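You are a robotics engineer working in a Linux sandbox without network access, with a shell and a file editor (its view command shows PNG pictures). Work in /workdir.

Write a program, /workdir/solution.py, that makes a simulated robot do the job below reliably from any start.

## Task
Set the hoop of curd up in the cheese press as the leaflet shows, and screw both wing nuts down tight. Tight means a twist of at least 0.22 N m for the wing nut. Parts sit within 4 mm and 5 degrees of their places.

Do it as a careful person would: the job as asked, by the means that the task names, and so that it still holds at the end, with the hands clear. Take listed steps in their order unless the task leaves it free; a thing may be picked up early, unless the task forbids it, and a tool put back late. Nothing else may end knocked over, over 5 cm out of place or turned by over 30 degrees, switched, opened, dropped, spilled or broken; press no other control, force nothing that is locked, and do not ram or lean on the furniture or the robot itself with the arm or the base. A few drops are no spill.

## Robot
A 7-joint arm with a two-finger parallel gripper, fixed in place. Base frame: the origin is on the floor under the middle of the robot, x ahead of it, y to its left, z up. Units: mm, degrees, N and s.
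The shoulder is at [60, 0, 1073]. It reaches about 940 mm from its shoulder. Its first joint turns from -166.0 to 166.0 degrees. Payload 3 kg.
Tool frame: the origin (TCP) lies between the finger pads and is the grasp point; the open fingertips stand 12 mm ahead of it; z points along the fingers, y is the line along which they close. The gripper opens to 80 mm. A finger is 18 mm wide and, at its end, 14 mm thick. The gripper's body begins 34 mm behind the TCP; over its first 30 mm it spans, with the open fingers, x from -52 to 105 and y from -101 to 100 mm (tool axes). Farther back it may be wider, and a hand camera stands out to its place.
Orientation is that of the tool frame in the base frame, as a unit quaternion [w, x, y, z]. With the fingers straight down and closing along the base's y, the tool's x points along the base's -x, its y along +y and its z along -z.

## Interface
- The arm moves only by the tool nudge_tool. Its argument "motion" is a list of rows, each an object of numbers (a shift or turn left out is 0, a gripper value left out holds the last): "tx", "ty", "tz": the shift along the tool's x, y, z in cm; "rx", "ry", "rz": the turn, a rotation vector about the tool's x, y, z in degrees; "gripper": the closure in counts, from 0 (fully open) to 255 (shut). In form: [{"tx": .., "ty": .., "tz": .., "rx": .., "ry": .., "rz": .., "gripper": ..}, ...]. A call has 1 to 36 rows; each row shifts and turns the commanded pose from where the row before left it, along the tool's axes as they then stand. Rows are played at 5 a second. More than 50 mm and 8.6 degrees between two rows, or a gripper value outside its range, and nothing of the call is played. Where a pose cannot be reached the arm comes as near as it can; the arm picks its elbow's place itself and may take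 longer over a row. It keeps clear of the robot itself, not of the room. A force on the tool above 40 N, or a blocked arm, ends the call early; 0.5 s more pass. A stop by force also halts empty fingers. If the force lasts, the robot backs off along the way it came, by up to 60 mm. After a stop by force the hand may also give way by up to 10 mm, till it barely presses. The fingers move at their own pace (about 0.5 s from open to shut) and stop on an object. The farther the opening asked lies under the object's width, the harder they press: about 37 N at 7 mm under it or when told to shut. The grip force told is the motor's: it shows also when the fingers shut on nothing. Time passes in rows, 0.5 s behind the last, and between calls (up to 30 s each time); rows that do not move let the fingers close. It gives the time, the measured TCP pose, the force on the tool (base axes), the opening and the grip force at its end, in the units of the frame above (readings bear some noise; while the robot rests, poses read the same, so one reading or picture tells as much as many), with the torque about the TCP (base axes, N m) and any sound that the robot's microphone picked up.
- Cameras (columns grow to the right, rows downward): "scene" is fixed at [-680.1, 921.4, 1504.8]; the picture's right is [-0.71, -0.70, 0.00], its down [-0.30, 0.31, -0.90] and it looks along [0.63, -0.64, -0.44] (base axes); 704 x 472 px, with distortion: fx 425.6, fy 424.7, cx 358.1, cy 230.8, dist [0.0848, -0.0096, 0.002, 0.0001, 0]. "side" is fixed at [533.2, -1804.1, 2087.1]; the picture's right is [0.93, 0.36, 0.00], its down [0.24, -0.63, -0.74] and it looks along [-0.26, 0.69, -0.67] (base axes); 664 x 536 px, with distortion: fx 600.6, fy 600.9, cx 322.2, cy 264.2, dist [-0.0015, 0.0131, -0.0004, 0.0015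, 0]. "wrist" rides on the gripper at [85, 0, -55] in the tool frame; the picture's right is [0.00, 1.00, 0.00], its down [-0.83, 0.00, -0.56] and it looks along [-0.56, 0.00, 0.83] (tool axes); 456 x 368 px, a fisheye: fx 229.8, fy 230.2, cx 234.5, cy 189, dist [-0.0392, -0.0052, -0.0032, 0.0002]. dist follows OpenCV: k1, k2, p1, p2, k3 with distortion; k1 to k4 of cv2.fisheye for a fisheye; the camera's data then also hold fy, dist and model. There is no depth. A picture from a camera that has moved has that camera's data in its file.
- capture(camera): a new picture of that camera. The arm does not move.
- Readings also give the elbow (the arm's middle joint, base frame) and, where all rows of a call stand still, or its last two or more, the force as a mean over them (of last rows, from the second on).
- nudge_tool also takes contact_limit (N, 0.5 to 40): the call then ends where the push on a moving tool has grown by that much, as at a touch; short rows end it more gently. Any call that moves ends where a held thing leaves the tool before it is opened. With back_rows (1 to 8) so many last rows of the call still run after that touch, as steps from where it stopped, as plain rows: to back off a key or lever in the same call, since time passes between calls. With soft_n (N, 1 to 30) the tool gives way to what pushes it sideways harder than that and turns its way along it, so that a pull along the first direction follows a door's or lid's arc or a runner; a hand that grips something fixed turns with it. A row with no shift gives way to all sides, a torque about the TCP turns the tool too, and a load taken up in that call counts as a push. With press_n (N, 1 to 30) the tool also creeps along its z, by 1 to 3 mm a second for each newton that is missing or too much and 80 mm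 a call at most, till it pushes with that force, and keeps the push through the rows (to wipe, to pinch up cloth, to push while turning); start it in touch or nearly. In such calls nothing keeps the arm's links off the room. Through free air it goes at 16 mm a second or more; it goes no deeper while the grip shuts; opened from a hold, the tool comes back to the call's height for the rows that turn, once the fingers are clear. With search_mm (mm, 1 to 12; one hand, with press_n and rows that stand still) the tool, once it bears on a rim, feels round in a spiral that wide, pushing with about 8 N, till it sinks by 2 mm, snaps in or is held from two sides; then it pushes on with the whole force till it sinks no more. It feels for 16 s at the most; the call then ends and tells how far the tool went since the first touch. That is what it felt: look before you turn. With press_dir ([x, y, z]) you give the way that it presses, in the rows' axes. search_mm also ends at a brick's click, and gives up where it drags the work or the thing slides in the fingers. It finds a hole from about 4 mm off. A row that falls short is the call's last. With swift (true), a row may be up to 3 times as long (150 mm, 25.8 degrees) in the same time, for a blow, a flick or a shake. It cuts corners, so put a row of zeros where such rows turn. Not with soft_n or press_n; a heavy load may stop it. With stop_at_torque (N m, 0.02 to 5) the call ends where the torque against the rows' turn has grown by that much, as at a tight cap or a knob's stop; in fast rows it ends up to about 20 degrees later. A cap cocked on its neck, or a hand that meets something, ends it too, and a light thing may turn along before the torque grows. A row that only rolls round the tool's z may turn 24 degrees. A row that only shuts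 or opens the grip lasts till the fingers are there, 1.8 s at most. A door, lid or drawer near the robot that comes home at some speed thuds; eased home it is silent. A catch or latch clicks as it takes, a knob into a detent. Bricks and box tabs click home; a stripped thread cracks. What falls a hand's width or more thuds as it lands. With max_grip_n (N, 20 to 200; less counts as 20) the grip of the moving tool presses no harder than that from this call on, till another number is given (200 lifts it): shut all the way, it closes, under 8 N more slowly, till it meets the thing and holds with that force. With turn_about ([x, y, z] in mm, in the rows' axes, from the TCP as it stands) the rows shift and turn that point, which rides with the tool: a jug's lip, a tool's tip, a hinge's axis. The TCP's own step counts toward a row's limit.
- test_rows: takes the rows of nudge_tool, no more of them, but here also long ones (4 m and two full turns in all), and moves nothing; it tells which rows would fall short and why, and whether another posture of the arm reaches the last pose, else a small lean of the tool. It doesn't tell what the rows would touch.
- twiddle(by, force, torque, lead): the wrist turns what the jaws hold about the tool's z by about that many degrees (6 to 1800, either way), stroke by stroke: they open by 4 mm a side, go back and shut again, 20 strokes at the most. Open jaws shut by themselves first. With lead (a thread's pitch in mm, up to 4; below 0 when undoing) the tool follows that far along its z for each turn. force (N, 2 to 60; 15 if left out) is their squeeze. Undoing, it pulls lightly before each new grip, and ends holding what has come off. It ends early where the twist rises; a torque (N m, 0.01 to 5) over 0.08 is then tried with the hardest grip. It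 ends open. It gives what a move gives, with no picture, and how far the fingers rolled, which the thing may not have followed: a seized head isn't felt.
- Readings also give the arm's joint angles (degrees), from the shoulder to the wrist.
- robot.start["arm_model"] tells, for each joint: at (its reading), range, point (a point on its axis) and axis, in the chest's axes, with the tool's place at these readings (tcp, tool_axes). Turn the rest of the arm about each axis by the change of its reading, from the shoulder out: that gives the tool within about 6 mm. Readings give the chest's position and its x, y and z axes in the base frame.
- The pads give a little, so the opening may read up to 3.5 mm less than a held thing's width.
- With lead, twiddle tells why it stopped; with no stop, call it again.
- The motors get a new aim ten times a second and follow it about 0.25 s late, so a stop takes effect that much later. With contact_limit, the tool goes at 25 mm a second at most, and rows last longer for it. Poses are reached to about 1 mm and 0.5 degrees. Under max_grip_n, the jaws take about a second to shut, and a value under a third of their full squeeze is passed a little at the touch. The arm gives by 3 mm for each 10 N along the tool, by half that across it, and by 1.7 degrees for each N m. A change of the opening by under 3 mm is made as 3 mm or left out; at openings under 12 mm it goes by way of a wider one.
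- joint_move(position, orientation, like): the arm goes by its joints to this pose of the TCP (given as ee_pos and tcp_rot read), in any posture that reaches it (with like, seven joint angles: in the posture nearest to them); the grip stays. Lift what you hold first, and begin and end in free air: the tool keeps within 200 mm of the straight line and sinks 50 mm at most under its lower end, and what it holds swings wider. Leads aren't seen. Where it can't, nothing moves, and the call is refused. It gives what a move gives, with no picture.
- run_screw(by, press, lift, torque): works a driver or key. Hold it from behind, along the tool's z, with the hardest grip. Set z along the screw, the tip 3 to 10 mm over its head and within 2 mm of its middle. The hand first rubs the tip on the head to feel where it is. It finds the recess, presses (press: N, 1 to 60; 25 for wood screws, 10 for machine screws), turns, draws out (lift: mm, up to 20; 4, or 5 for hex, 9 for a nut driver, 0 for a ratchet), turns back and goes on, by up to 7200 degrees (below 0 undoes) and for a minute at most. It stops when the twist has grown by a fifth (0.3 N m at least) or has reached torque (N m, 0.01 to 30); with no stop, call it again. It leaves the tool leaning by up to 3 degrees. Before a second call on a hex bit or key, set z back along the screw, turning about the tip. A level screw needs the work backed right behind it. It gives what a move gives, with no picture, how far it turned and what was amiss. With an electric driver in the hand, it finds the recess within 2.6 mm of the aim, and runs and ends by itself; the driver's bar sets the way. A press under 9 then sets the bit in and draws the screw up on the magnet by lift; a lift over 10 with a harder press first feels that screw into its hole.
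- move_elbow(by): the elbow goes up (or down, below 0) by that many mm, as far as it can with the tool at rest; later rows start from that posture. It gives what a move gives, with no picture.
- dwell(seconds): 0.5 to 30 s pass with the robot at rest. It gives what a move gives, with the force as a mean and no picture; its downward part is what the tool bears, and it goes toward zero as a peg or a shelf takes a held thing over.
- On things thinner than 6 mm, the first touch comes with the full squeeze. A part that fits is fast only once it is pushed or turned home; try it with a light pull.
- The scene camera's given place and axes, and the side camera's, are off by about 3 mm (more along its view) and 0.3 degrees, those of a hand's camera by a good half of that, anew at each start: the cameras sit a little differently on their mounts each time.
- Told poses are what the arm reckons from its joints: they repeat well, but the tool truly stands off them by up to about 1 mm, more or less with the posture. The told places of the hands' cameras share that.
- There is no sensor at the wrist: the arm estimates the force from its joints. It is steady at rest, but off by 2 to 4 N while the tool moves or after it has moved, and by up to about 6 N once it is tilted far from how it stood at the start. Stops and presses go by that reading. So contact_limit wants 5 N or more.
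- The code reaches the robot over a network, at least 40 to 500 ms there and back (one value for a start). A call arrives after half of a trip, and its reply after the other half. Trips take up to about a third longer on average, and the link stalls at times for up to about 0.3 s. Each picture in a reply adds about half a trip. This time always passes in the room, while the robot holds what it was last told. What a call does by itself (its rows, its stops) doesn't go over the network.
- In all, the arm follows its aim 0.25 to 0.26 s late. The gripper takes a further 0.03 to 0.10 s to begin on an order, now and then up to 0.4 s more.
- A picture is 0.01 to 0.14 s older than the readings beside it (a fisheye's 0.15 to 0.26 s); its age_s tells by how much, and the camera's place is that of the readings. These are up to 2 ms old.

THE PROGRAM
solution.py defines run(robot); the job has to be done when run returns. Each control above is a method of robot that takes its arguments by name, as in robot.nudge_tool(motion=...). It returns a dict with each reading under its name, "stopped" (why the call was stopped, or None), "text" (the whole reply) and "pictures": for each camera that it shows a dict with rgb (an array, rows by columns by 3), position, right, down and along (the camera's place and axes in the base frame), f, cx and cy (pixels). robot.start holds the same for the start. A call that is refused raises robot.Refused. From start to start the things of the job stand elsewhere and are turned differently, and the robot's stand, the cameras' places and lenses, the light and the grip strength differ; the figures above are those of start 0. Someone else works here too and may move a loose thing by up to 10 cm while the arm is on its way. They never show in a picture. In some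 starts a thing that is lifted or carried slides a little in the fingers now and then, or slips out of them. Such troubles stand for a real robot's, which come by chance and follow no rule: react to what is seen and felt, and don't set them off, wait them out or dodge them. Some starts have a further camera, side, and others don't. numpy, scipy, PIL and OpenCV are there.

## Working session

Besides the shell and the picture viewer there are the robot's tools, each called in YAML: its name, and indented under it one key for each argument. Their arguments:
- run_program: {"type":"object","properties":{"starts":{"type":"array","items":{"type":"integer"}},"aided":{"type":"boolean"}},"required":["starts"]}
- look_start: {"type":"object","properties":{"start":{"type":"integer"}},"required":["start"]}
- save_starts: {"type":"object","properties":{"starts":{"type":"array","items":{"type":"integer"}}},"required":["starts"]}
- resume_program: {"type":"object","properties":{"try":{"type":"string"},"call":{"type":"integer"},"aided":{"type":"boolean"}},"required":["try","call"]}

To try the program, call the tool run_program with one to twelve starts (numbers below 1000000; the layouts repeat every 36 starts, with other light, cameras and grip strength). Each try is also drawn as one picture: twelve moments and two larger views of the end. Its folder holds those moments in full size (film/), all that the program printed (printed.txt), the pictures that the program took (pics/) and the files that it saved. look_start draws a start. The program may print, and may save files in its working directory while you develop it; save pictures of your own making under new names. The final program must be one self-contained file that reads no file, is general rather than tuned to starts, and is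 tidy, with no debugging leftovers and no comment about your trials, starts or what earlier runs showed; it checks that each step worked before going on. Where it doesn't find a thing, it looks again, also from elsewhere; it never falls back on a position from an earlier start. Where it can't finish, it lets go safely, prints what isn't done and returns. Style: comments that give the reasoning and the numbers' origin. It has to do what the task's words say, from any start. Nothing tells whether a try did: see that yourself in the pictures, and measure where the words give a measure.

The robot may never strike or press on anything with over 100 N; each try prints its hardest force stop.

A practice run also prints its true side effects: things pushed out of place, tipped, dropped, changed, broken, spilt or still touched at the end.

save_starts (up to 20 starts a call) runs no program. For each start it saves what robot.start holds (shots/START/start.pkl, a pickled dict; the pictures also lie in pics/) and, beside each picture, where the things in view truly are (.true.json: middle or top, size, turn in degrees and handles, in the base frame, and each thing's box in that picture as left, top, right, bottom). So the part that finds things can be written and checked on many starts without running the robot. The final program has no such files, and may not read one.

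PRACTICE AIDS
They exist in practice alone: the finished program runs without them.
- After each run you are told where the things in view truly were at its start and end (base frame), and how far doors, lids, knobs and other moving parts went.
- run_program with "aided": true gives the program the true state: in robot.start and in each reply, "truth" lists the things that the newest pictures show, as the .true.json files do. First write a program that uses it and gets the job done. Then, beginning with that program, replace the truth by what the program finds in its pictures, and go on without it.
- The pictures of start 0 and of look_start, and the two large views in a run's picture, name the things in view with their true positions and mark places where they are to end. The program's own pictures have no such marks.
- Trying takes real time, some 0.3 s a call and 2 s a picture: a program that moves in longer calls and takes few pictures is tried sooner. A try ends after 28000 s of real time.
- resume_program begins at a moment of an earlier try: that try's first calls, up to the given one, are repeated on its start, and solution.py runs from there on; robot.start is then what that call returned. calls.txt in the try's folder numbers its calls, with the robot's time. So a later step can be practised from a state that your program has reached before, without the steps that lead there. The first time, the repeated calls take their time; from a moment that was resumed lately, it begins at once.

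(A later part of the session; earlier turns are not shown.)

```bash
cd /workdir && cat src/50_view.py src/55_fit.py
```

```text
# ---------------------------------------------------------------- pictures

TABLE = 740.0       # height of the work table; the fit of the board corrects it
# Hue in degrees round the table's white, its spread, and the least saturation, all in log chroma.
COLOURS = {"dark wood": (-26, 12, 0.25), "light wood": (-56, 10, 0.25), "brass": (-73, 10, 0.4), "red": (0, 12, 0.35),
           "blue": (130, 25, 0.3), "mat": (151, 45, 0.08)}


def blur(image, sigma):
    return cv2.GaussianBlur(np.ascontiguousarray(image, np.float32), (0, 0), sigma)


def ramp(value, zero, one):
    return np.clip((value - zero) / (one - zero), 0, 1)


def sample(image, uv, how=cv2.INTER_LINEAR):
    """The image's values at an array of pixel places; 0 outside."""
    flat = uv.reshape(-1, 2).astype(np.float32)
    flat = np.pad(flat, ((0, 512 - len(flat) % 512), (0, 0))).reshape(-1, 512, 2)
    return cv2.remap(image, flat, None, how).reshape((-1,) + image.shape[2:])[:uv.size // 2].reshape(uv.shape[:-1] + image.shape[2:])


class View:
    """One picture. For the hand's camera, mount is its error on its seat, and tool the hand's pose."""

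    def __init__(self, picture, tool=None, gap=OPEN, mount=Pose()):
        self.lens, self.tool, self.gap, self.mount = picture, tool, gap, mount
        axes = np.array([picture["right"], picture["down"], picture["along"]]).T
        self.told = Pose(picture["position"], Rotation.from_matrix(axes).as_matrix())
        self.image = blur(picture["rgb"], 0.6)
        rows, columns = np.indices(self.image.shape[:2])
        self.usable = (np.minimum(np.minimum(rows, rows[::-1]), np.minimum(columns, columns[:, ::-1])) > 3)
        if tool is not None:    # the fisheye's circle, and the hand's body along the lower border
            off = columns - picture["cx"]
            self.usable &= (np.hypot(off, rows - picture["cy"]) < 0.97 * picture["f"]) \
                & (rows < picture["cy"] + 0.62 * picture["f"] - 0.0011 * off ** 2)
        self.usable = self.usable.astype(np.float32)
        self.hand = [] if tool is None else self.fingers(FINGER_SHADE)
        self.classes = {}

    def fingers(self, kind):
        return [Thing(kind, self.tool @ Pose(R=turn(Z, a)) @ Pose(Y * self.gap / 2)) for a in (0, 180)]

    def bare(self):
        """The same view with nothing hidden by the fingers, to look at the fingers themselves."""
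        view = copy.copy(self)
        view.hand = []
        return view

    def without(self, things):
        """The same view with the edges wiped out that the things account for."""
        known = np.zeros(self.usable.shape, np.uint8)
        for thing in things:
            points, normals = self.outline(thing, [], 1.5)
            at, along = self.project(points), normals[:, ::-1] * [1, -1] * max(1, thing.kind.reach / 70)
            cv2.polylines(known, np.round(np.stack([at - along, at + along], 1)).astype(np.int32), False, 1, 3)
        view = copy.copy(self)
        view.slopes = [s * (known == 0)[..., None] for s in self.slopes]
        view.__dict__.pop("lines", None)
        return view

    @property
    def eye(self):
        return self.told @ self.mount

    def project(self, points):
        x, y, z = np.moveaxis(self.eye.inv() @ points, -1, 0)
        k = self.lens["dist"]
        if self.lens["model"] == "fisheye":
            r = np.hypot(x, y) + 1e-9
            t = np.minimum(np.arctan2(r, z), 1.4)
            gain = t * (1 + k[0] * t ** 2 + k[1] * t ** 4 + k[2] * t ** 6 + k[3] * t ** 8) / r
        else:   # only the coarse search uses fixed cameras, and it needs the first term alone
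            z = np.maximum(z, 0.5 * np.hypot(x, y))
            gain = (1 + k[0] * (x * x + y * y) / z ** 2) / z
        return np.stack([self.lens["f"] * gain * x + self.lens["cx"], self.lens["fy"] * gain * y + self.lens["cy"]], -1)

    def frames(self, points):
        return sample(self.usable, self.project(points), cv2.INTER_NEAREST) > 0

    def chroma(self):
        """log R/G, log B/G and log G: light and exposure only add to these."""
        red, green, blue = np.moveaxis(np.log(blur(self.image, 0.8) + 6), -1, 0)
        return np.dstack([red - green, blue - green, green])

    def slopes(self):
        """The colour's change along columns and rows, scaled so that the grain gives about 1."""
        slopes = [cv2.Scharr(self.image, cv2.CV_32F, *order) for order in ((1, 0), (0, 1))]
        grain = np.percentile(np.sqrt((slopes[0] ** 2 + slopes[1] ** 2).sum(2))[self.usable > 0], 25)
        return [s / max(grain, 0.5 * self.image.mean()) for s in slopes]

    def lines(self):
        """For 8 directions of the normal: how surely an edge of that direction runs through each pixel."""
        du, dv = self.slopes
        uu, uv, vv = (du * du).sum(2), (du * dv).sum(2), (dv * dv).sum(2)
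        strength, way = np.sqrt(uu + vv), 0.5 * np.arctan2(2 * uv, uu - vv)
        grid, across = np.dstack(np.indices(uu.shape)[::-1]), np.dstack([np.cos(way), np.sin(way)])
        crest = (strength >= sample(strength, grid + across)) & (strength >= sample(strength, grid - across))
        sure = crest * ramp(strength, 1.8, 5.0)
        maps = [sure * ramp(np.abs(np.cos(way - k * np.pi / 8)), 0.8, 0.95) for k in range(8)]
        return np.array([np.minimum(blur(m, 1.2) * 3.2, 1) for m in maps])

    def likeness(self, colour, white):
        """How well each pixel's hue and saturation fit a colour class."""
        if colour not in self.classes:
            red, blue = np.moveaxis(self.chroma[..., :2] - np.float32(white), -1, 0)
            saturation = np.hypot(red, blue)
            if colour == "plain":
                self.classes[colour] = ramp(saturation, 0.33, 0.2) * (1 - self.likeness("mat", white))
            else:
                hue, spread, least = COLOURS[colour]
                off = (np.degrees(np.arctan2(blue, red)) - hue + 180) % 360 - 180
                self.classes[colour] = ramp(np.abs(off), 1.6 * spread, 0.8 * spread) * ramp(saturation, 0.6 * least, least)
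        return self.classes[colour]

    def outline(self, thing, others, pixels=3.0):
        """The thing's edges that show, every few pixels: points, and unit normals in the picture."""
        eye = self.eye.p
        step = pixels * min(norm(thing.middle - eye), 450) / self.lens["f"] * max(1, thing.kind.reach / 70)
        points, tangents, lifted = (np.vstack(column) for column in
                                    zip(*(s.edges(thing.pose.inv() @ eye, step) for s in thing.kind.solids)))
        shown = self.shows(thing.pose @ lifted, [thing] + others)
        points, tangents = thing.pose @ points[shown], tangents[shown] @ thing.pose.R.T
        along = unit(self.project(points + 0.1 * tangents) - self.project(points))
        return points, along[:, ::-1] * [1, -1]

    def shows(self, points, things):
        shown = self.frames(points)
        for thing in things + self.hand:
            if shown.any():
                shown[shown] = ~thing.hides(self.eye.p, points[shown])
        return shown

    def mask(self, things, grow=0):
        """The pixels that the things cover, each of their pieces taken as convex."""
        mask = np.zeros(self.usable.shape, np.uint8)
        for thing in things:
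            for piece in thing.kind.pieces:
                points = thing.pose @ piece
                points = points[(points - self.eye.p) @ self.eye.axis > 10]
                if len(points) > 2:
                    cv2.fillConvexPoly(mask, cv2.convexHull(np.round(self.project(points) * 8).astype(np.int32)), 1, shift=3)
        return cv2.dilate(mask, np.ones((2 * grow + 1,) * 2, np.uint8)).astype(np.float32)

    def flow(self, points, centre):
        """Pixels that each point moves per mm of shift and per degree of turn about the centre."""
        at = self.project(points)
        shift = np.stack([self.project(points + 0.05 * e) - at for e in (X, Y, Z)], -1) / 0.05
        return at, np.concatenate([shift, np.radians(np.cross((points - centre)[:, None], shift))], -1)

    def crossings(self, at, normals, span):
        """Edges of the picture along each normal: their offsets in pixels, and how sure each is."""
        offsets = np.arange(-span - 0.5, span + 0.51, 0.5)
        du, dv = (sample(s, at[:, None] + offsets[:, None] * normals[:, None], cv2.INTER_CUBIC) for s in self.slopes)
        nu, nv = normals.T[..., None, None]
        across, along = (np.linalg.norm(v, axis=2) for v in (du * nu + dv * nv, du * nv - dv * nu))
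        before, here, after = across[:, :-2], across[:, 1:-1], across[:, 2:]
        crest = (here > before) & (here >= after)
        exact = offsets[1:-1] + 0.25 * crest * (after - before) / np.maximum(2 * here - before - after, 1e-6)
        return exact, crest * ramp(here, 1.5, 6.0) * ramp(along[:, 1:-1] / (here + 1e-6), 0.8, 0.4)


def guess_board(views):
    """A coarse pose of the board, as a teal oblong of its size on white; None if too little of one shows."""
    cell = 10.0
    axis = np.arange(-1200, 1200, cell)
    grid = np.dstack([*np.meshgrid(axis, axis), np.full((len(axis),) * 2, TABLE + BOARD_THICK)])
    within = np.hypot(grid[..., 0], grid[..., 1]) < 1150
    evidence = np.zeros(within.shape, np.float32)
    for view in views:
        shown = view.frames(grid) & within
        if view.tool is not None:
            shown &= view.project(grid)[..., 1] < view.lens["cy"] + 0.25 * view.lens["f"]    # above the fingers
        if shown.sum() < 500:
            continue
        red, blue, light = np.moveaxis(sample(view.chroma, view.project(grid)), -1, 0)
        warmth = red - blue
        pale = shown & (warmth < 0.3)
        pale &= light > np.percentile(light[pale], 80) if pale.any() else False
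        if not pale.any():
            continue
        # The mat is about 0.17 cooler and 0.8 darker than the white top.
        cooler, darker = np.median(warmth[pale]) - warmth, np.median(light[pale]) - light
        mat = ramp(cooler, 0.04, 0.12) * ramp(darker, 0.2, 0.45) * ramp(darker, 2.0, 1.5)
        evidence += shown * (1.0 if view.tool is not None else 0.4) * (1.35 * mat - 0.35 - 0.65 * ramp(darker, 0.4, 0.2))
    u, v = np.mgrid[-42:43, -42:43][::-1] * cell
    best = []
    for yaw in range(0, 180, 3):
        local = np.abs(np.dstack([u, v, 0 * u]) @ turn(Z, yaw))
        outside = np.maximum(local[..., 0] - 330, local[..., 1] - 150)
        match = cv2.filter2D(evidence, -1, ((outside < -8) - 1.5 * ((outside > 4) & (outside < 45))).astype(np.float32))
        best.append((match.max(), yaw, grid.reshape(-1, 3)[match.argmax()]))
    score, yaw, middle = max(best, key=lambda b: b[0])
    if score < 250:     # in cells: an eighth of the mat
        return None
    return Pose(middle, turn(Z, yaw + 180 * (turn(Z, yaw)[:, 1] @ middle < 0)))     # its y points away from the robot


# ---------------------------------------------------------------- fitting shapes to pictures

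class Mover:
    """Things that a fit moves as one. spread says how far they may be off: mm and degrees, in the given axes."""

    def __init__(self, things, spread, axes=np.eye(3), centre=None):
        self.things, self.moved = things, np.zeros(6)
        self.centre = things[0].middle if centre is None else centre
        self.basis = np.kron(np.eye(2), axes) * spread

    def move(self, amount):
        d = self.basis @ amount
        step = Pose(self.centre + d[:3], from_rotvec(d[3:])) @ Pose(-self.centre)
        for thing in self.things:
            thing.pose = step @ thing.pose
        self.centre, self.moved = self.centre + d[:3], self.moved + amount


def fit(views, movers, others=(), spans=(4.0, 2.0, 1.5), mount=None):
    """Moves the movers till their edges lie on those of the pictures.

    Each edge point is drawn toward the picture's edges near it, the nearer the harder, and the reach
    of that pull shrinks from span to span. mount, a Mover in the camera's axes, frees the camera too."""
    everything = [t for m in movers for t in m.things] + list(others)
    free = movers + [mount] * (mount is not None)
    for span in spans:
        rows = []
        for view in views:
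            pairs = [(k, m, t, view, [o for o in everything if o is not t]) for k, m in enumerate(movers) for t in m.things]
            if mount is not None:
                pairs += [(None, None, finger, view.bare(), []) for finger in view.fingers(FINGER)]
            for k, mover, thing, seen_in, hiding in pairs:
                points, normals = seen_in.outline(thing, hiding, 3.0 if mover else 1.5)
                if mover is None:   # leave out what the rubber pad and the knuckle hide
                    local = view.tool.inv() @ points
                    near = ((local[:, 0] > 9) | (local[:, 2] < -6)) & (local[:, 2] > -21)
                    points, normals = points[near], normals[near]
                if len(points) < 5:
                    continue
                at, flow = view.flow(points, view.eye.p)
                pull = np.einsum("ni,nij->nj", normals, flow)
                jacobian = np.zeros((len(points), len(free), 6))
                if mount is not None:
                    jacobian[:, -1] = -pull @ np.kron(np.eye(2), view.eye.R) @ mount.basis
                if mover is not None:
                    pull[:, 3:] = np.radians(np.cross(points - mover.centre, pull[:, :3]))
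                    jacobian[:, k] = pull @ mover.basis
                # Neighbours share their errors, so an outline counts as about 40 points at the most.
                rows.append((jacobian.reshape(len(points), -1), *view.crossings(at, normals, 1.5 * span),
                             np.full(len(points), min(1.0, 40 / len(points)))))
        if not rows:
            return
        jacobian, offsets, sure, share = (np.concatenate(column) for column in zip(*rows))
        moved = np.concatenate([m.moved for m in free])
        amount = np.zeros(len(moved))
        for blur_px in np.geomspace(span * 0.7, max(span * 0.3, 0.5), 8):
            claim = sure * np.exp(-0.5 * ((offsets - (jacobian @ amount)[:, None]) / blur_px) ** 2)
            total = claim.sum(1) + 1e-9
            weight = share * total / (total + 0.25) / blur_px ** 2
            amount = np.linalg.solve(jacobian.T @ (jacobian * weight[:, None]) + np.eye(len(moved)),
                                     jacobian.T @ (weight * (claim * offsets).sum(1) / total) - moved)
        for mover, part in zip(free, amount.reshape(-1, 6)):
            mover.move(part)
        for view in views if mount is not None else ():
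            view.mount = mount.things[0].pose


def slide(views, mover, steps, others):
    """Of many small moves (rows of mm and degrees in the base's axes), the one that meets most edges, and its score."""
    votes, count = np.zeros(len(steps)), 0
    for view, thing in itertools.product(views, mover.things):
        points, normals = view.outline(thing, [o for o in mover.things + others if o is not thing])
        if len(points):
            at, flow = view.flow(points, mover.centre)
            way = np.round(np.arctan2(normals[:, 1], normals[:, 0]) * 8 / np.pi).astype(int) % 8
            u, v = np.moveaxis(at[..., None] + flow @ steps.T + 0.5, 1, 0).astype(int)
            _, height, width = view.lines.shape
            votes += view.lines[way[:, None], np.clip(v, 0, height - 1), np.clip(u, 0, width - 1)].sum(0)
            count += len(points)
    return steps[votes.argmax()], votes.max() / (count + 10)


def agreement(views, thing, others):
    """The share of the thing's edge points that have an edge of the picture within a pixel, and their number."""
    hits = [np.zeros(0)]
    for view in views:
        points, normals = view.outline(thing, others, 2.0)
        if len(points):
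            offsets, sure = view.crossings(view.project(points), normals, 2.0)
            hits.append((np.sqrt(sure) * np.exp(-0.5 * (offsets / 0.8) ** 2)).max(1))
    hits = np.concatenate(hits)
    return hits.sum() / (len(hits) + 5), len(hits)
```

```bash
cd /workdir && cat src/58_find.py src/60_grips.py src/70_scene.py
```

```text
# ---------------------------------------------------------------- finding the parts

SURE, LIKELY = 0.5, 0.2     # scores of Finder.judge: true parts get 0.4 to 0.85, clutter seldom over 0.3


def grid(*spans):
    """Rows of all combinations of the values in the spans."""
    return np.array(np.meshgrid(*spans, indexing="ij"), float).reshape(len(spans), -1).T


def steps(reach, step):
    return np.arange(-int(reach / step), int(reach / step) + 1) * step


class Finder:
    """Finds loose parts on and round the board."""

    CELL = 2.5      # mm per cell of the map that colours are gathered in

    def __init__(self, board, views):
        self.board = board
        mat = board.pose @ grid(steps(300, 10), steps(120, 10), [0])
        seen = np.vstack([sample(v.chroma, v.project(mat[v.shows(mat, [])])) for v in views])
        warmth = seen[:, 0] - seen[:, 1]
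        low, high = np.percentile(warmth, [10, 55])     # wood is warmer than the mat, the cup cooler
        self.white = np.median(seen[(warmth > low) & (warmth < high), :2], 0) + [0.11, -0.06]

    def ground(self, points):
        """Height of the board or the table under the points."""
        q = self.board.pose.inv() @ points
        return self.board.pose.p[2] - BOARD_THICK * ((np.abs(q[..., 0]) > 330) | (np.abs(q[..., 1]) > 150))

    def lay(self, kind, R, place):
        """The part, turned by R, at rest with its middle over the place; it leans if the board's edge is under it."""
        def heights(R):
            points = place + (kind.skin - kind.middle) @ R.T
            ground = self.ground(points)
            return points[:, 2] - ground, ground > self.board.pose.p[2] - 1

        local = self.board.pose.inv() @ place
        outward = self.board.pose.R @ (np.sign(local) * [abs(local[0]) > 330, abs(local[1]) > 150, 0])
        room, over_board = heights(R)
        if outward.any() and over_board.any():
            for _ in range(20):
                if not over_board.any() or over_board.all() or room[over_board].min() >= room[~over_board].min() - 0.3:
                    break
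                R = turn(np.cross(Z, outward), 1.5) @ R
                room, over_board = heights(R)
        on_peg = kind is COLLAR and min(norm(local[:2] - peg) for peg in PEGS[:2]) < 9
        return Thing(kind, Pose(place - R @ kind.middle + Z * (12.0 * on_peg - room.min()), R))

    def on_table(self, points):
        """The top ends 50 mm before the board and 70 mm beside it; the leaflet closes off the back."""
        x, y, _ = np.moveaxis(self.board.pose.inv() @ points, -1, 0)
        return (np.abs(x) < 396) & (y > -196) & (y < np.where((x > -280) & (x < 195), 175, 290))

    def spots(self, kind, views, others):
        """Places where the kind's colour gathers, the likeliest first, and how far off they may be."""
        cell = 60.0 if kind in (PAN, HOOP) else self.CELL      # white on white: try everywhere
        xs, ys = steps(420, cell), steps(260, cell) + 40
        cells = (self.board.pose @ grid(xs, ys, [0])).reshape(len(xs), len(ys), 3)
        cells[..., 2] = self.ground(cells) + min(kind.height / 2, 45 if kind is HOOP else 20)
        if cell != self.CELL:
            return cells[self.on_table(cells)], 0.6 * cell
        votes, counts = np.zeros((2,) + cells.shape[:2], np.float32)
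        for view in views:
            at = view.project(cells)
            like = sample(view.likeness(kind.colour, self.white), at)
            if kind is NUT:     # on the white top it shows only by its shading
                light = np.clip(sample(view.chroma, at)[..., 2] * 45, 0, 255).astype(np.uint8)
                like = like * ramp(cv2.absdiff(light, cv2.medianBlur(light, 17)) / 45, 0.04, 0.2)
            if kind is FOLLOWER:    # the board's narrow rim is of the same wood
                like = cv2.morphologyEx(like, cv2.MORPH_OPEN, np.ones((9, 9)))
            weight = sample(view.usable * (1 - view.mask(others + view.hand + [Thing(PEG_SET, self.board.pose)] * (kind is NUT), 2)), at) \
                * (300 / np.linalg.norm(cells - view.eye.p, axis=2)) ** 4
            votes, counts = votes + like * weight, counts + weight
        votes, size = self.on_table(cells) * votes / (counts + 0.05), (14 if kind is NUT else kind.radius) / cell
        score = blur(votes, 0.5 * size) - 0.7 * blur(votes, 1.3 * size)
        peaks = (score == cv2.dilate(score, np.ones((int(size) * 2 + 1,) * 2))) & (score > max(0.015, 0.1 * score.max()))
        return cells[peaks][np.argsort(-score[peaks])], 6 + 0.35 * kind.radius

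    def judge(self, views, thing, others):
        """From 0 to 1: how well edges and colour bear the thing out."""
        edges, count = agreement(views, thing, others)
        inside = area = whole = shown = 1e-6
        for view in views:
            free = view.usable * (1 - view.mask(others + view.hand, 1))
            mask, like = view.mask([thing]), view.likeness(thing.kind.colour, self.white) * free
            inside, area = inside + (like * mask).sum(), area + (mask * free).sum()
            whole, shown = whole + (mask * view.usable).sum(), shown + (mask * free).sum()
            if thing.kind.colour != "plain":    # the colour has to end where the part does
                area += (like * (view.mask([thing], int(1 + 1200 / norm(thing.middle - view.eye.p))) - mask)).sum()
        colour = ramp(inside / area, 0.1, 0.5 if thing.kind.colour == "plain" else 0.9)
        return edges * (0.4 + 0.6 * colour) * ramp(count, 5, 25) * ramp(shown / whole, 0.1, 0.5 if thing.kind is NUT else 0.2)

    def refine(self, views, thing, others, spans=(3.0, 1.5)):
        """Fit a resting part. One that stands clear of the board's edge is held level."""
        ground = self.ground(thing.pose @ (thing.kind.skin * [1.05, 1.05, 1]))
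        height, tilt = (3.0, 5.0) if np.ptp(ground) > 1 else (0.7, 3.0 if thing.kind is NUT and thing.tilt > 45 else 0.3)
        fit(views, [Mover([thing], (5, 5, height, tilt, tilt, 8))], others, spans)

    def guesses(self, kind, place, views, others, reach):
        """(score, turn, place, views) for the ways to lie that meet most edges within reach of a place."""
        views = sorted((v for v in views if v.shows(place[None], others)[0] or len(views) == 1 and v.frames(place)),
                       key=lambda v: norm(place - v.eye.p))[:2]
        step = max(1.5, reach / 13)
        moves = grid(steps(reach, step), steps(reach, step), [0], [0], [0], steps(6, 3) if kind.radius > 60 else [0])
        guesses = []
        for tilt, period, roll in kind.rests if views else ():
            found = []
            for yaw in range(0, period or 1, 15):
                R = turn(Z, yaw) @ turn(X, tilt) @ turn(Z, roll)
                thing = self.lay(kind, R, place)
                things = [thing]
                if kind.radius > 30 and not period and np.ptp(self.ground(place + grid(*[[-70, 70]] * 2, [0]))) > 1:
                    # Near the board's edge it may as well stand level on the board or on the table.
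                    things += [Thing(kind, Pose(level(place) + Z * (self.board.pose.p[2] - drop))) for drop in (0, BOARD_THICK)]
                for thing in things:
                    move, score = slide(views, Mover([thing], 1), moves, others)
                    found.append((score, turn(Z, move[5]) @ R, place + move[:3], views))
            guesses += sorted(found, key=lambda f: -f[0])[:3]
        return guesses

    def confirm(self, kind, guesses, others):
        """The guesses' best pose after fitting, and its score."""
        fitted = [(0.0, 0.0, None)]
        for score, R, place, views in guesses:
            if score > 0.7 * max(g[0] for g in guesses):
                move, _ = slide(views, Mover([self.lay(kind, R, place)], 1), grid(*[steps(9, 1.5)] * 2, *[[0]] * 4), others)
                thing = self.lay(kind, R, place + move[:3])
                self.refine(views, thing, others)
                if self.on_table(thing.middle):
                    # Of two poses that fit alike the one that explains more wins: so the block's socket counts.
                    score = self.judge(views, thing, others)
                    fitted.append(((score - LIKELY) * np.sqrt(agreement(views, thing, others)[1]), score, thing))
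        return max(fitted, key=lambda f: f[0])[1:]

    def search(self, kind, count, views, others, around=None):
        """Up to count (score, part) of a kind that aren't among the others; with around, within 150 mm of there."""
        spots, reach = self.spots(kind, views, others)
        if around is not None:
            spots = [around] + [p for p in spots if norm(level(p - around)) < 150]
        if kind is NUT:     # its faint edges would lose against those of its neighbours
            views = [v.without(others + [self.board]) for v in views]
        guesses = (self.guesses(kind, p, views, others, reach + 4 * (kind is NUT)) for p in spots)
        if kind in (PAN, HOOP):
            guesses = sorted(guesses, key=lambda gs: -max([g[0] for g in gs], default=0))
        found = []
        for group in itertools.islice(guesses, count + 4):
            found = sorted(found + [self.confirm(kind, group, others)], key=lambda f: -f[0])
            found = [f for i, f in enumerate(found) if f[0] > LIKELY and all(norm(f[1].middle - g[1].middle) > 15 for g in found[:i])]
            if sum(score > SURE for score, _ in found) >= count:
                break
        return found[:count]


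# ---------------------------------------------------------------- grips and seats

DOWN = np.diag([-1.0, 1, -1])       # the tool pointing straight down
PAD = 4.0                           # the middle of the pads lies this far ahead of the TCP
HUB_GRIP = Pose(Z * 14.5, DOWN)     # on a nut: wings along the tool's x, fingertips 2.5 mm over its underside


class Grip:
    """The tool's pose in a part's axes. Grips that differ only by a turn about the part's axis share a family."""

    def __init__(self, tool, width, cost, family):
        self.tool, self.width, self.cost, self.family = tool, width, cost, family
        self.release = width + 10


@functools.cache
def grips(kind):
    found = []

    def add(pads, width, pitches, turns=range(0, 360, 15), backs=(0,), rolls=(0,), cost=0.0, frame=np.eye(3)):
        """The pads' middle at a point; the tool pitched about the closing line, drawn back and rolled."""
        for pitch, back, roll in itertools.product(pitches, backs, rolls):
            R = frame @ spin(0, roll) @ DOWN @ spin(1, pitch)
            tool, family = Pose(np.array(pads) - (PAD + back) * R[:, 2], R), len(found)
            price = cost + 0.08 * abs(pitch) + 0.5 * back + 0.5 * abs(roll - rolls[0])
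            found.extend(Grip(Pose(R=spin(2, a)) @ tool, width, price, family) for a in turns)

    slight, any_pitch = (0, -10, 10, -20, 20, 30), range(-130, 131, 10)
    if kind is PAN:         # its wall leans out by 12 degrees, and the pan hangs level only if the pads do too
        add((0, 55.4, 15), 4, slight, rolls=(-12,))
        add((0, -55.4, 15), 4, slight, rolls=(12,))
    elif kind in (CUP, HOOP):
        wall, height = (47.3, 26) if kind is CUP else (43.4, 80)
        for side in (-1, 1):
            add((0, side * wall, height), 3, slight)
    elif kind is FOLLOWER:
        add((0, 0, 29), 24, range(-50, 61, 10))
    elif kind is BLOCK:
        add((0, 0, 25), 43.4, any_pitch, backs=(0, 5))
    elif kind is BAR:       # off its middle, so that the hand passes the rod and the fingers miss the hoop
        for x, cost in ((-38, 0), (-30, 2), (-48, 2)):
            add((x, 0, 11.5), 29.6, (0, -10, 10), turns=(0, 180), cost=cost)
    elif kind is SPRING:
        add((0, 0, 20), 17.6, any_pitch, backs=(0, 4, 6, 8))
        add((0, 0, 21), 17.6, slight, rolls=(0, -8, 8), cost=1)
        add((0, 0, 15), 30, range(-40, 41, 10), turns=(0, 180), backs=(5, 7), cost=SHIFT_ONLY, frame=spin(0, 90))
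    elif kind is COLLAR:
        add((0, 0, 3), 23.6, any_pitch, backs=(0, 3, 6, 8))
    else:
        add((0, 0, 10.5), 19.6, range(-40, 51, 10), turns=(0, 180), backs=(0, 3))
        for grip in found:  # a leaning hand can't turn the nut, and has to let go of it on the rod
            grip.cost += 8 * (angle(grip.tool.axis, -Z) > 1)
        add((0, 0, 16.5), 46.6, any_pitch, turns=(0, 180), backs=(0, 3, 5, 7), rolls=(0, -7, 7), cost=25, frame=spin(2, 90))
    return found


SHIFT_ONLY = 100.0      # the cost of grips that serve only to move a part to a better place


class Seat:
    """Where a part goes: the pose of its underside, and how far over that it starts to engage."""

    def __init__(self, kind, pose, depth=0.0, in_press=True):
        self.kind, self.pose, self.depth, self.in_press = kind, pose, depth, in_press

    def turned(self, degrees):
        middle = self.pose @ self.kind.middle
        return Pose(middle, spin(2, degrees)) @ Pose(-middle) @ self.pose

    def legs(self, tool):
        """Where the tool hovers before it lowers the part, and where it draws back to afterwards."""
        return tool + Z * (self.depth + (9 if self.in_press else 25)), tool + tool.axis * -45

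    def options(self, room, grip, held, now):
        """(cost, tool pose) for the ways to turn the hand in which it can set the part down, the best first."""
        found = []
        for degrees in range(0, 360, 180 if self.kind is BAR and self.in_press else 15):
            tool = self.turned(degrees) @ held.inv()
            hover, away = self.legs(tool)
            if tool.axis[2] < 0.1:
                clear = room.clear([tool, away], Body(grip.release))
                clear = min(clear, room.clear([tool, hover], Body(grip.width))) if clear >= 0 else clear
                if clear >= 0:
                    found.append((0.02 * norm(now.gap_to(tool)[3:]) - 0.6 * min(clear, 6)
                                  + 0.05 * max(0, room.chain.stretch(hover) - 660), tool))
        return sorted(found, key=lambda f: f[0])


# The leaflet's order. Heights are over the board, by touch: of the part's underside in its seat, and of
# the rim, knob or rod end that it first meets. Last comes the part that it has to be centred on.
STEPS = [(PAN, 0, DECK, 35, None), (CUP, 0, 29, 42, None), (HOOP, 0, 34, 57, CUP), (FOLLOWER, 0, 94, 124, HOOP),
         (BLOCK, 0, 118, 134, FOLLOWER), (BAR, 0, 154, ROD_TOP, None)] \
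    + [(kind, x, z, ROD_TOP, None) for kind, z in ((SPRING, 172), (COLLAR, 202), (NUT, 216.5)) for x in (ROD_X, -ROD_X)]


# ---------------------------------------------------------------- what is where

# Places to look from, in the board's axes: x, y, height and turn of the tool. The first three cover the
# top; their turns and the jaws' openings differ, which lets the camera's error on its seat be told apart.
LOOKOUTS = [(-190, -85, 270, 30, 50), (20, -85, 270, 0, 80), (265, -85, 270, -30, 25),
            (300, -30, 200, -70, 80), (-260, -30, 240, 60, 80), (130, -140, 270, 25, 80), (-90, -140, 270, -25, 80),
            (230, 40, 290, 50, 80), (-190, 40, 290, -50, 80)]
PARTS = [HOOP, CUP, PAN, BAR, FOLLOWER, BLOCK, SPRING, COLLAR, NUT]     # large ones first: they hide the others


class Scene:
    """Looks, and keeps track of the press, of what sits in it and of the loose parts."""

    def __init__(self, robot, arm):
        self.robot, self.arm, self.mount = robot, arm, Pose()
        self.board = self.finder = self.base = None
        self.stack, self.loose = [], []

    @property
    def press(self):
        return [self.base] + self.stack

    def room(self, without=None):
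        return Room(self.arm.chain, self.board, [t for t in self.press + self.loose if t is not without])

    def look(self):
        self.arm.rest()     # the picture is up to a quarter of a second old
        return View(self.robot.capture(camera="wrist")["pictures"]["wrist"], self.arm.tool, self.arm.gap, self.mount)

    def look_from(self, lookouts):
        views = []
        for x, y, z, yaw, gap in lookouts:
            pose = self.board.pose @ Pose((x, y, z), spin(2, 90 + yaw) @ DOWN)
            plan = self.room().plan(self.arm.q, self.arm.aim, [pose], Body(self.arm.gap))
            if plan:
                self.arm.travel(plan[0])
                self.arm.jaws(gap)
                views.append(self.look())
        return views

    def overview(self):
        near_right = (self.board.pose.inv() @ self.arm.tool.p)[0] > 20
        return self.look_from(LOOKOUTS[2::-1] if near_right else LOOKOUTS[:3])

    def begin(self):
        """Find the board and the press, correct the camera's seat, and find the parts."""
        arm = self.arm
        views = [View(p, arm.tool if name == "wrist" else None, arm.gap) for name, p in self.robot.start["pictures"].items()]
        pose = guess_board(views)
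        for degrees in (70, -140, -70):
            if pose is None:
                arm.play(arm.roll(degrees, 15))
                views.append(self.look())
                pose = guess_board(views)
        if pose is None:
            raise Trouble("the parts board isn't in sight")
        # Until the press is seen, the hand keeps higher than its rods and clear of the board's middle.
        self.board, self.base = Thing(BOARD, pose), Thing(BASE, pose)
        views = self.overview()
        self.board.pose = guess_board(views) or pose
        board = Mover([self.board], 1)
        board.move(slide(views, board, grid(steps(16, 2), steps(16, 2), [0], [0], [0], steps(2, 1)), [])[0])
        mount = Mover([Thing(FINGER, Pose())], (1.5, 1.5, 2, 0.2, 0.2, 0.2), centre=np.zeros(3))
        level_spread = (5, 5, 0.15, 0.02, 0.02, 1)
        fit(views, [Mover([self.board], level_spread)], [], (6, 4, 2), mount)
        self.mount, self.finder = mount.things[0].pose, Finder(self.board, views)
        for more in [[]] + [[lookout] for lookout in LOOKOUTS[3:]]:
            views += self.look_from(more)
            found = self.finder.search(BASE, 1, views, [])
            if found and found[0][0] > 0.35:
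                break
        else:
            raise Trouble("the press isn't in sight")
        self.base = found[0][1]
        self.take_stock(views)
        fit(views, [Mover([self.board], level_spread), Mover([self.base], level_spread)], self.loose, (2, 1.5), mount)
        self.mount = mount.things[0].pose

    def take_stock(self, views, kinds=PARTS):
        """Search the pictures for the parts that are unaccounted for."""
        for kind in kinds:
            missing = sum(step[0] is kind for step in STEPS) - sum(t.kind is kind for t in self.stack + self.loose)
            if missing > 0:
                self.loose += [thing for _, thing in self.finder.search(kind, missing, views, self.press + self.loose)]

    def survey(self):
        """Look over the whole top anew, as after a slip."""
        views = self.overview()
        self.sight_press(views[len(views) // 2:][:1])
        self.loose = []
        self.take_stock(views)
        return views

    def wanted(self, kind):
        """The loose parts of a kind; if none is known, look for them from one place after another."""
        views = []
        for lookout in [None] + LOOKOUTS[3:]:
            if not any(t.kind is kind for t in self.loose):
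                views += self.look_from([lookout]) if lookout else self.survey()
                self.take_stock(views, [kind])
        return [t for t in self.loose if t.kind is kind]

    def relocate(self, thing, view):
        """Check a loose part in a close picture, and its neighbours: any of them may have been moved.

        Returns the part at its present place, or None if it is gone."""
        others = [t for t in self.press + self.loose if t is not thing]
        self.loose.remove(thing)
        same = Thing(thing.kind, thing.pose)
        self.finder.refine([view], same, others, (5, 3, 1.5))
        found = [(self.finder.judge([view], same, others), same)]
        if found[0][0] < SURE + 0.1 or thing.kind is BLOCK:
            found += [(score - 0.03 * (thing.kind is not BLOCK), t)
                      for score, t in self.finder.search(thing.kind, 1, [view], others, thing.middle)]
        score, thing = found[-1] if thing.kind is BLOCK and found[-1][0] > SURE else max(found, key=lambda f: f[0])
        if score < 0.33:
            return None
        for old in [t for t in self.loose if norm(t.middle - thing.middle) < 220 and view.shows(t.middle[None], self.press)[0]]:
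            others = [t for t in self.press + self.loose + [thing] if t is not old]
            new = Thing(old.kind, old.pose)
            self.finder.refine([view], new, others)
            if self.finder.judge([view], new, others) < LIKELY:
                for score, new in self.finder.search(old.kind, 1, [view], others, old.middle):
                    old.pose = new.pose if score > SURE else old.pose
        self.loose.append(thing)
        return thing

    def move_press(self, pose):
        step = pose @ self.base.pose.inv()
        for thing in self.press:
            thing.pose = step @ thing.pose

    def sight_press(self, views, others=()):
        """Fit the press, with all that sits in it, to the pictures. True if they bear it out.

        Its height and tilt are a little free too: they take up the arm's own error in this posture."""
        others = list(others) + self.loose
        before = Pose(level(self.base.pose.p) + Z * self.board.pose.p[2], spin(2, heading(self.base.pose.R[:, 0])))
        for anew in (False, True):
            self.move_press(before)
            for _, found in self.finder.search(BASE, 1, views, others, before.p) if anew else ():
                self.move_press(found.pose @ Pose(R=spin(2, 180 * (found.pose.R[:, 0] @ before.R[:, 0] < 0))))
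            fit(views, [Mover(self.press, (3, 3, 0.7, 0.1, 0.1, 1.5), centre=self.base.pose @ (0, 0, 100))], others, (6, 3, 1.5))
            hits = [agreement(views, t, [o for o in self.press + others if o is not t]) for t in self.press]
            if sum(share * count for share, count in hits) > 0.35 * sum(count for _, count in hits) > 0:
                return True
        self.move_press(before)
        return False

    def sight_held(self, view, held):
        """The held part as the picture shows it, in the base's axes, and its score.

        Between the pads it can slide along the tool's x and z, and pivot about the closing line."""
        tool, thin = view.tool, held.kind in (PAN, CUP, HOOP)
        spread = (2, 0.8, 2, 2.5, 3, 2) if thin else (2, 0.3, 2, 0.5, 3, 0.5)
        moves = grid(steps(7, 1), [0], steps(10, 1), [0], steps(14, 2), [0]) @ np.kron(np.eye(2), tool.R.T)
        best = (0.0, None)
        for searching in (False, True):
            thing = Thing(held.kind, tool @ held.pose)
            mover = Mover([thing], 1, centre=tool @ (PAD * Z))
            for _ in range(2 * searching):
                mover.move(slide([view], mover, moves, [])[0])
            fit([view], [Mover([thing], spread, tool.R, tool @ (PAD * Z))], [], (4, 2, 1.5))
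            best = max(best, (self.finder.judge([view], thing, []) - 0.05 * searching + 1e-6, thing), key=lambda b: b[0])
        return best[1], best[0]

    def sight_seated(self, view, thing):
        """Fit a part that stands in the press. Its score."""
        others = [t for t in self.press if t is not thing]
        height, tilt = (1.5, 2.5) if thing.kind is NUT else (1.0, 0.7)
        if thing.kind is NUT:   # it may stand at any turn, and anywhere down the thread
            tries = [Thing(NUT, thing.pose @ Pose(R=spin(2, degrees))) for degrees in range(0, 180, 10)]
            slid = [slide([view], Mover([t], 1), grid(steps(1, 1), steps(1, 1), steps(7, 0.7), [0], [0], [0]), others) for t in tries]
            best = int(np.argmax([score for _, score in slid]))
            thing.pose = tries[best].pose + slid[best][0][:3]
        sideways = 0.3 if thing.kind is NUT else 1.5
        fit([view], [Mover([thing], (sideways, sideways, height, tilt, tilt, 5), centre=thing.pose.p)], others, (4, 2, 1.5))
        return self.finder.judge([view], thing, others)
```

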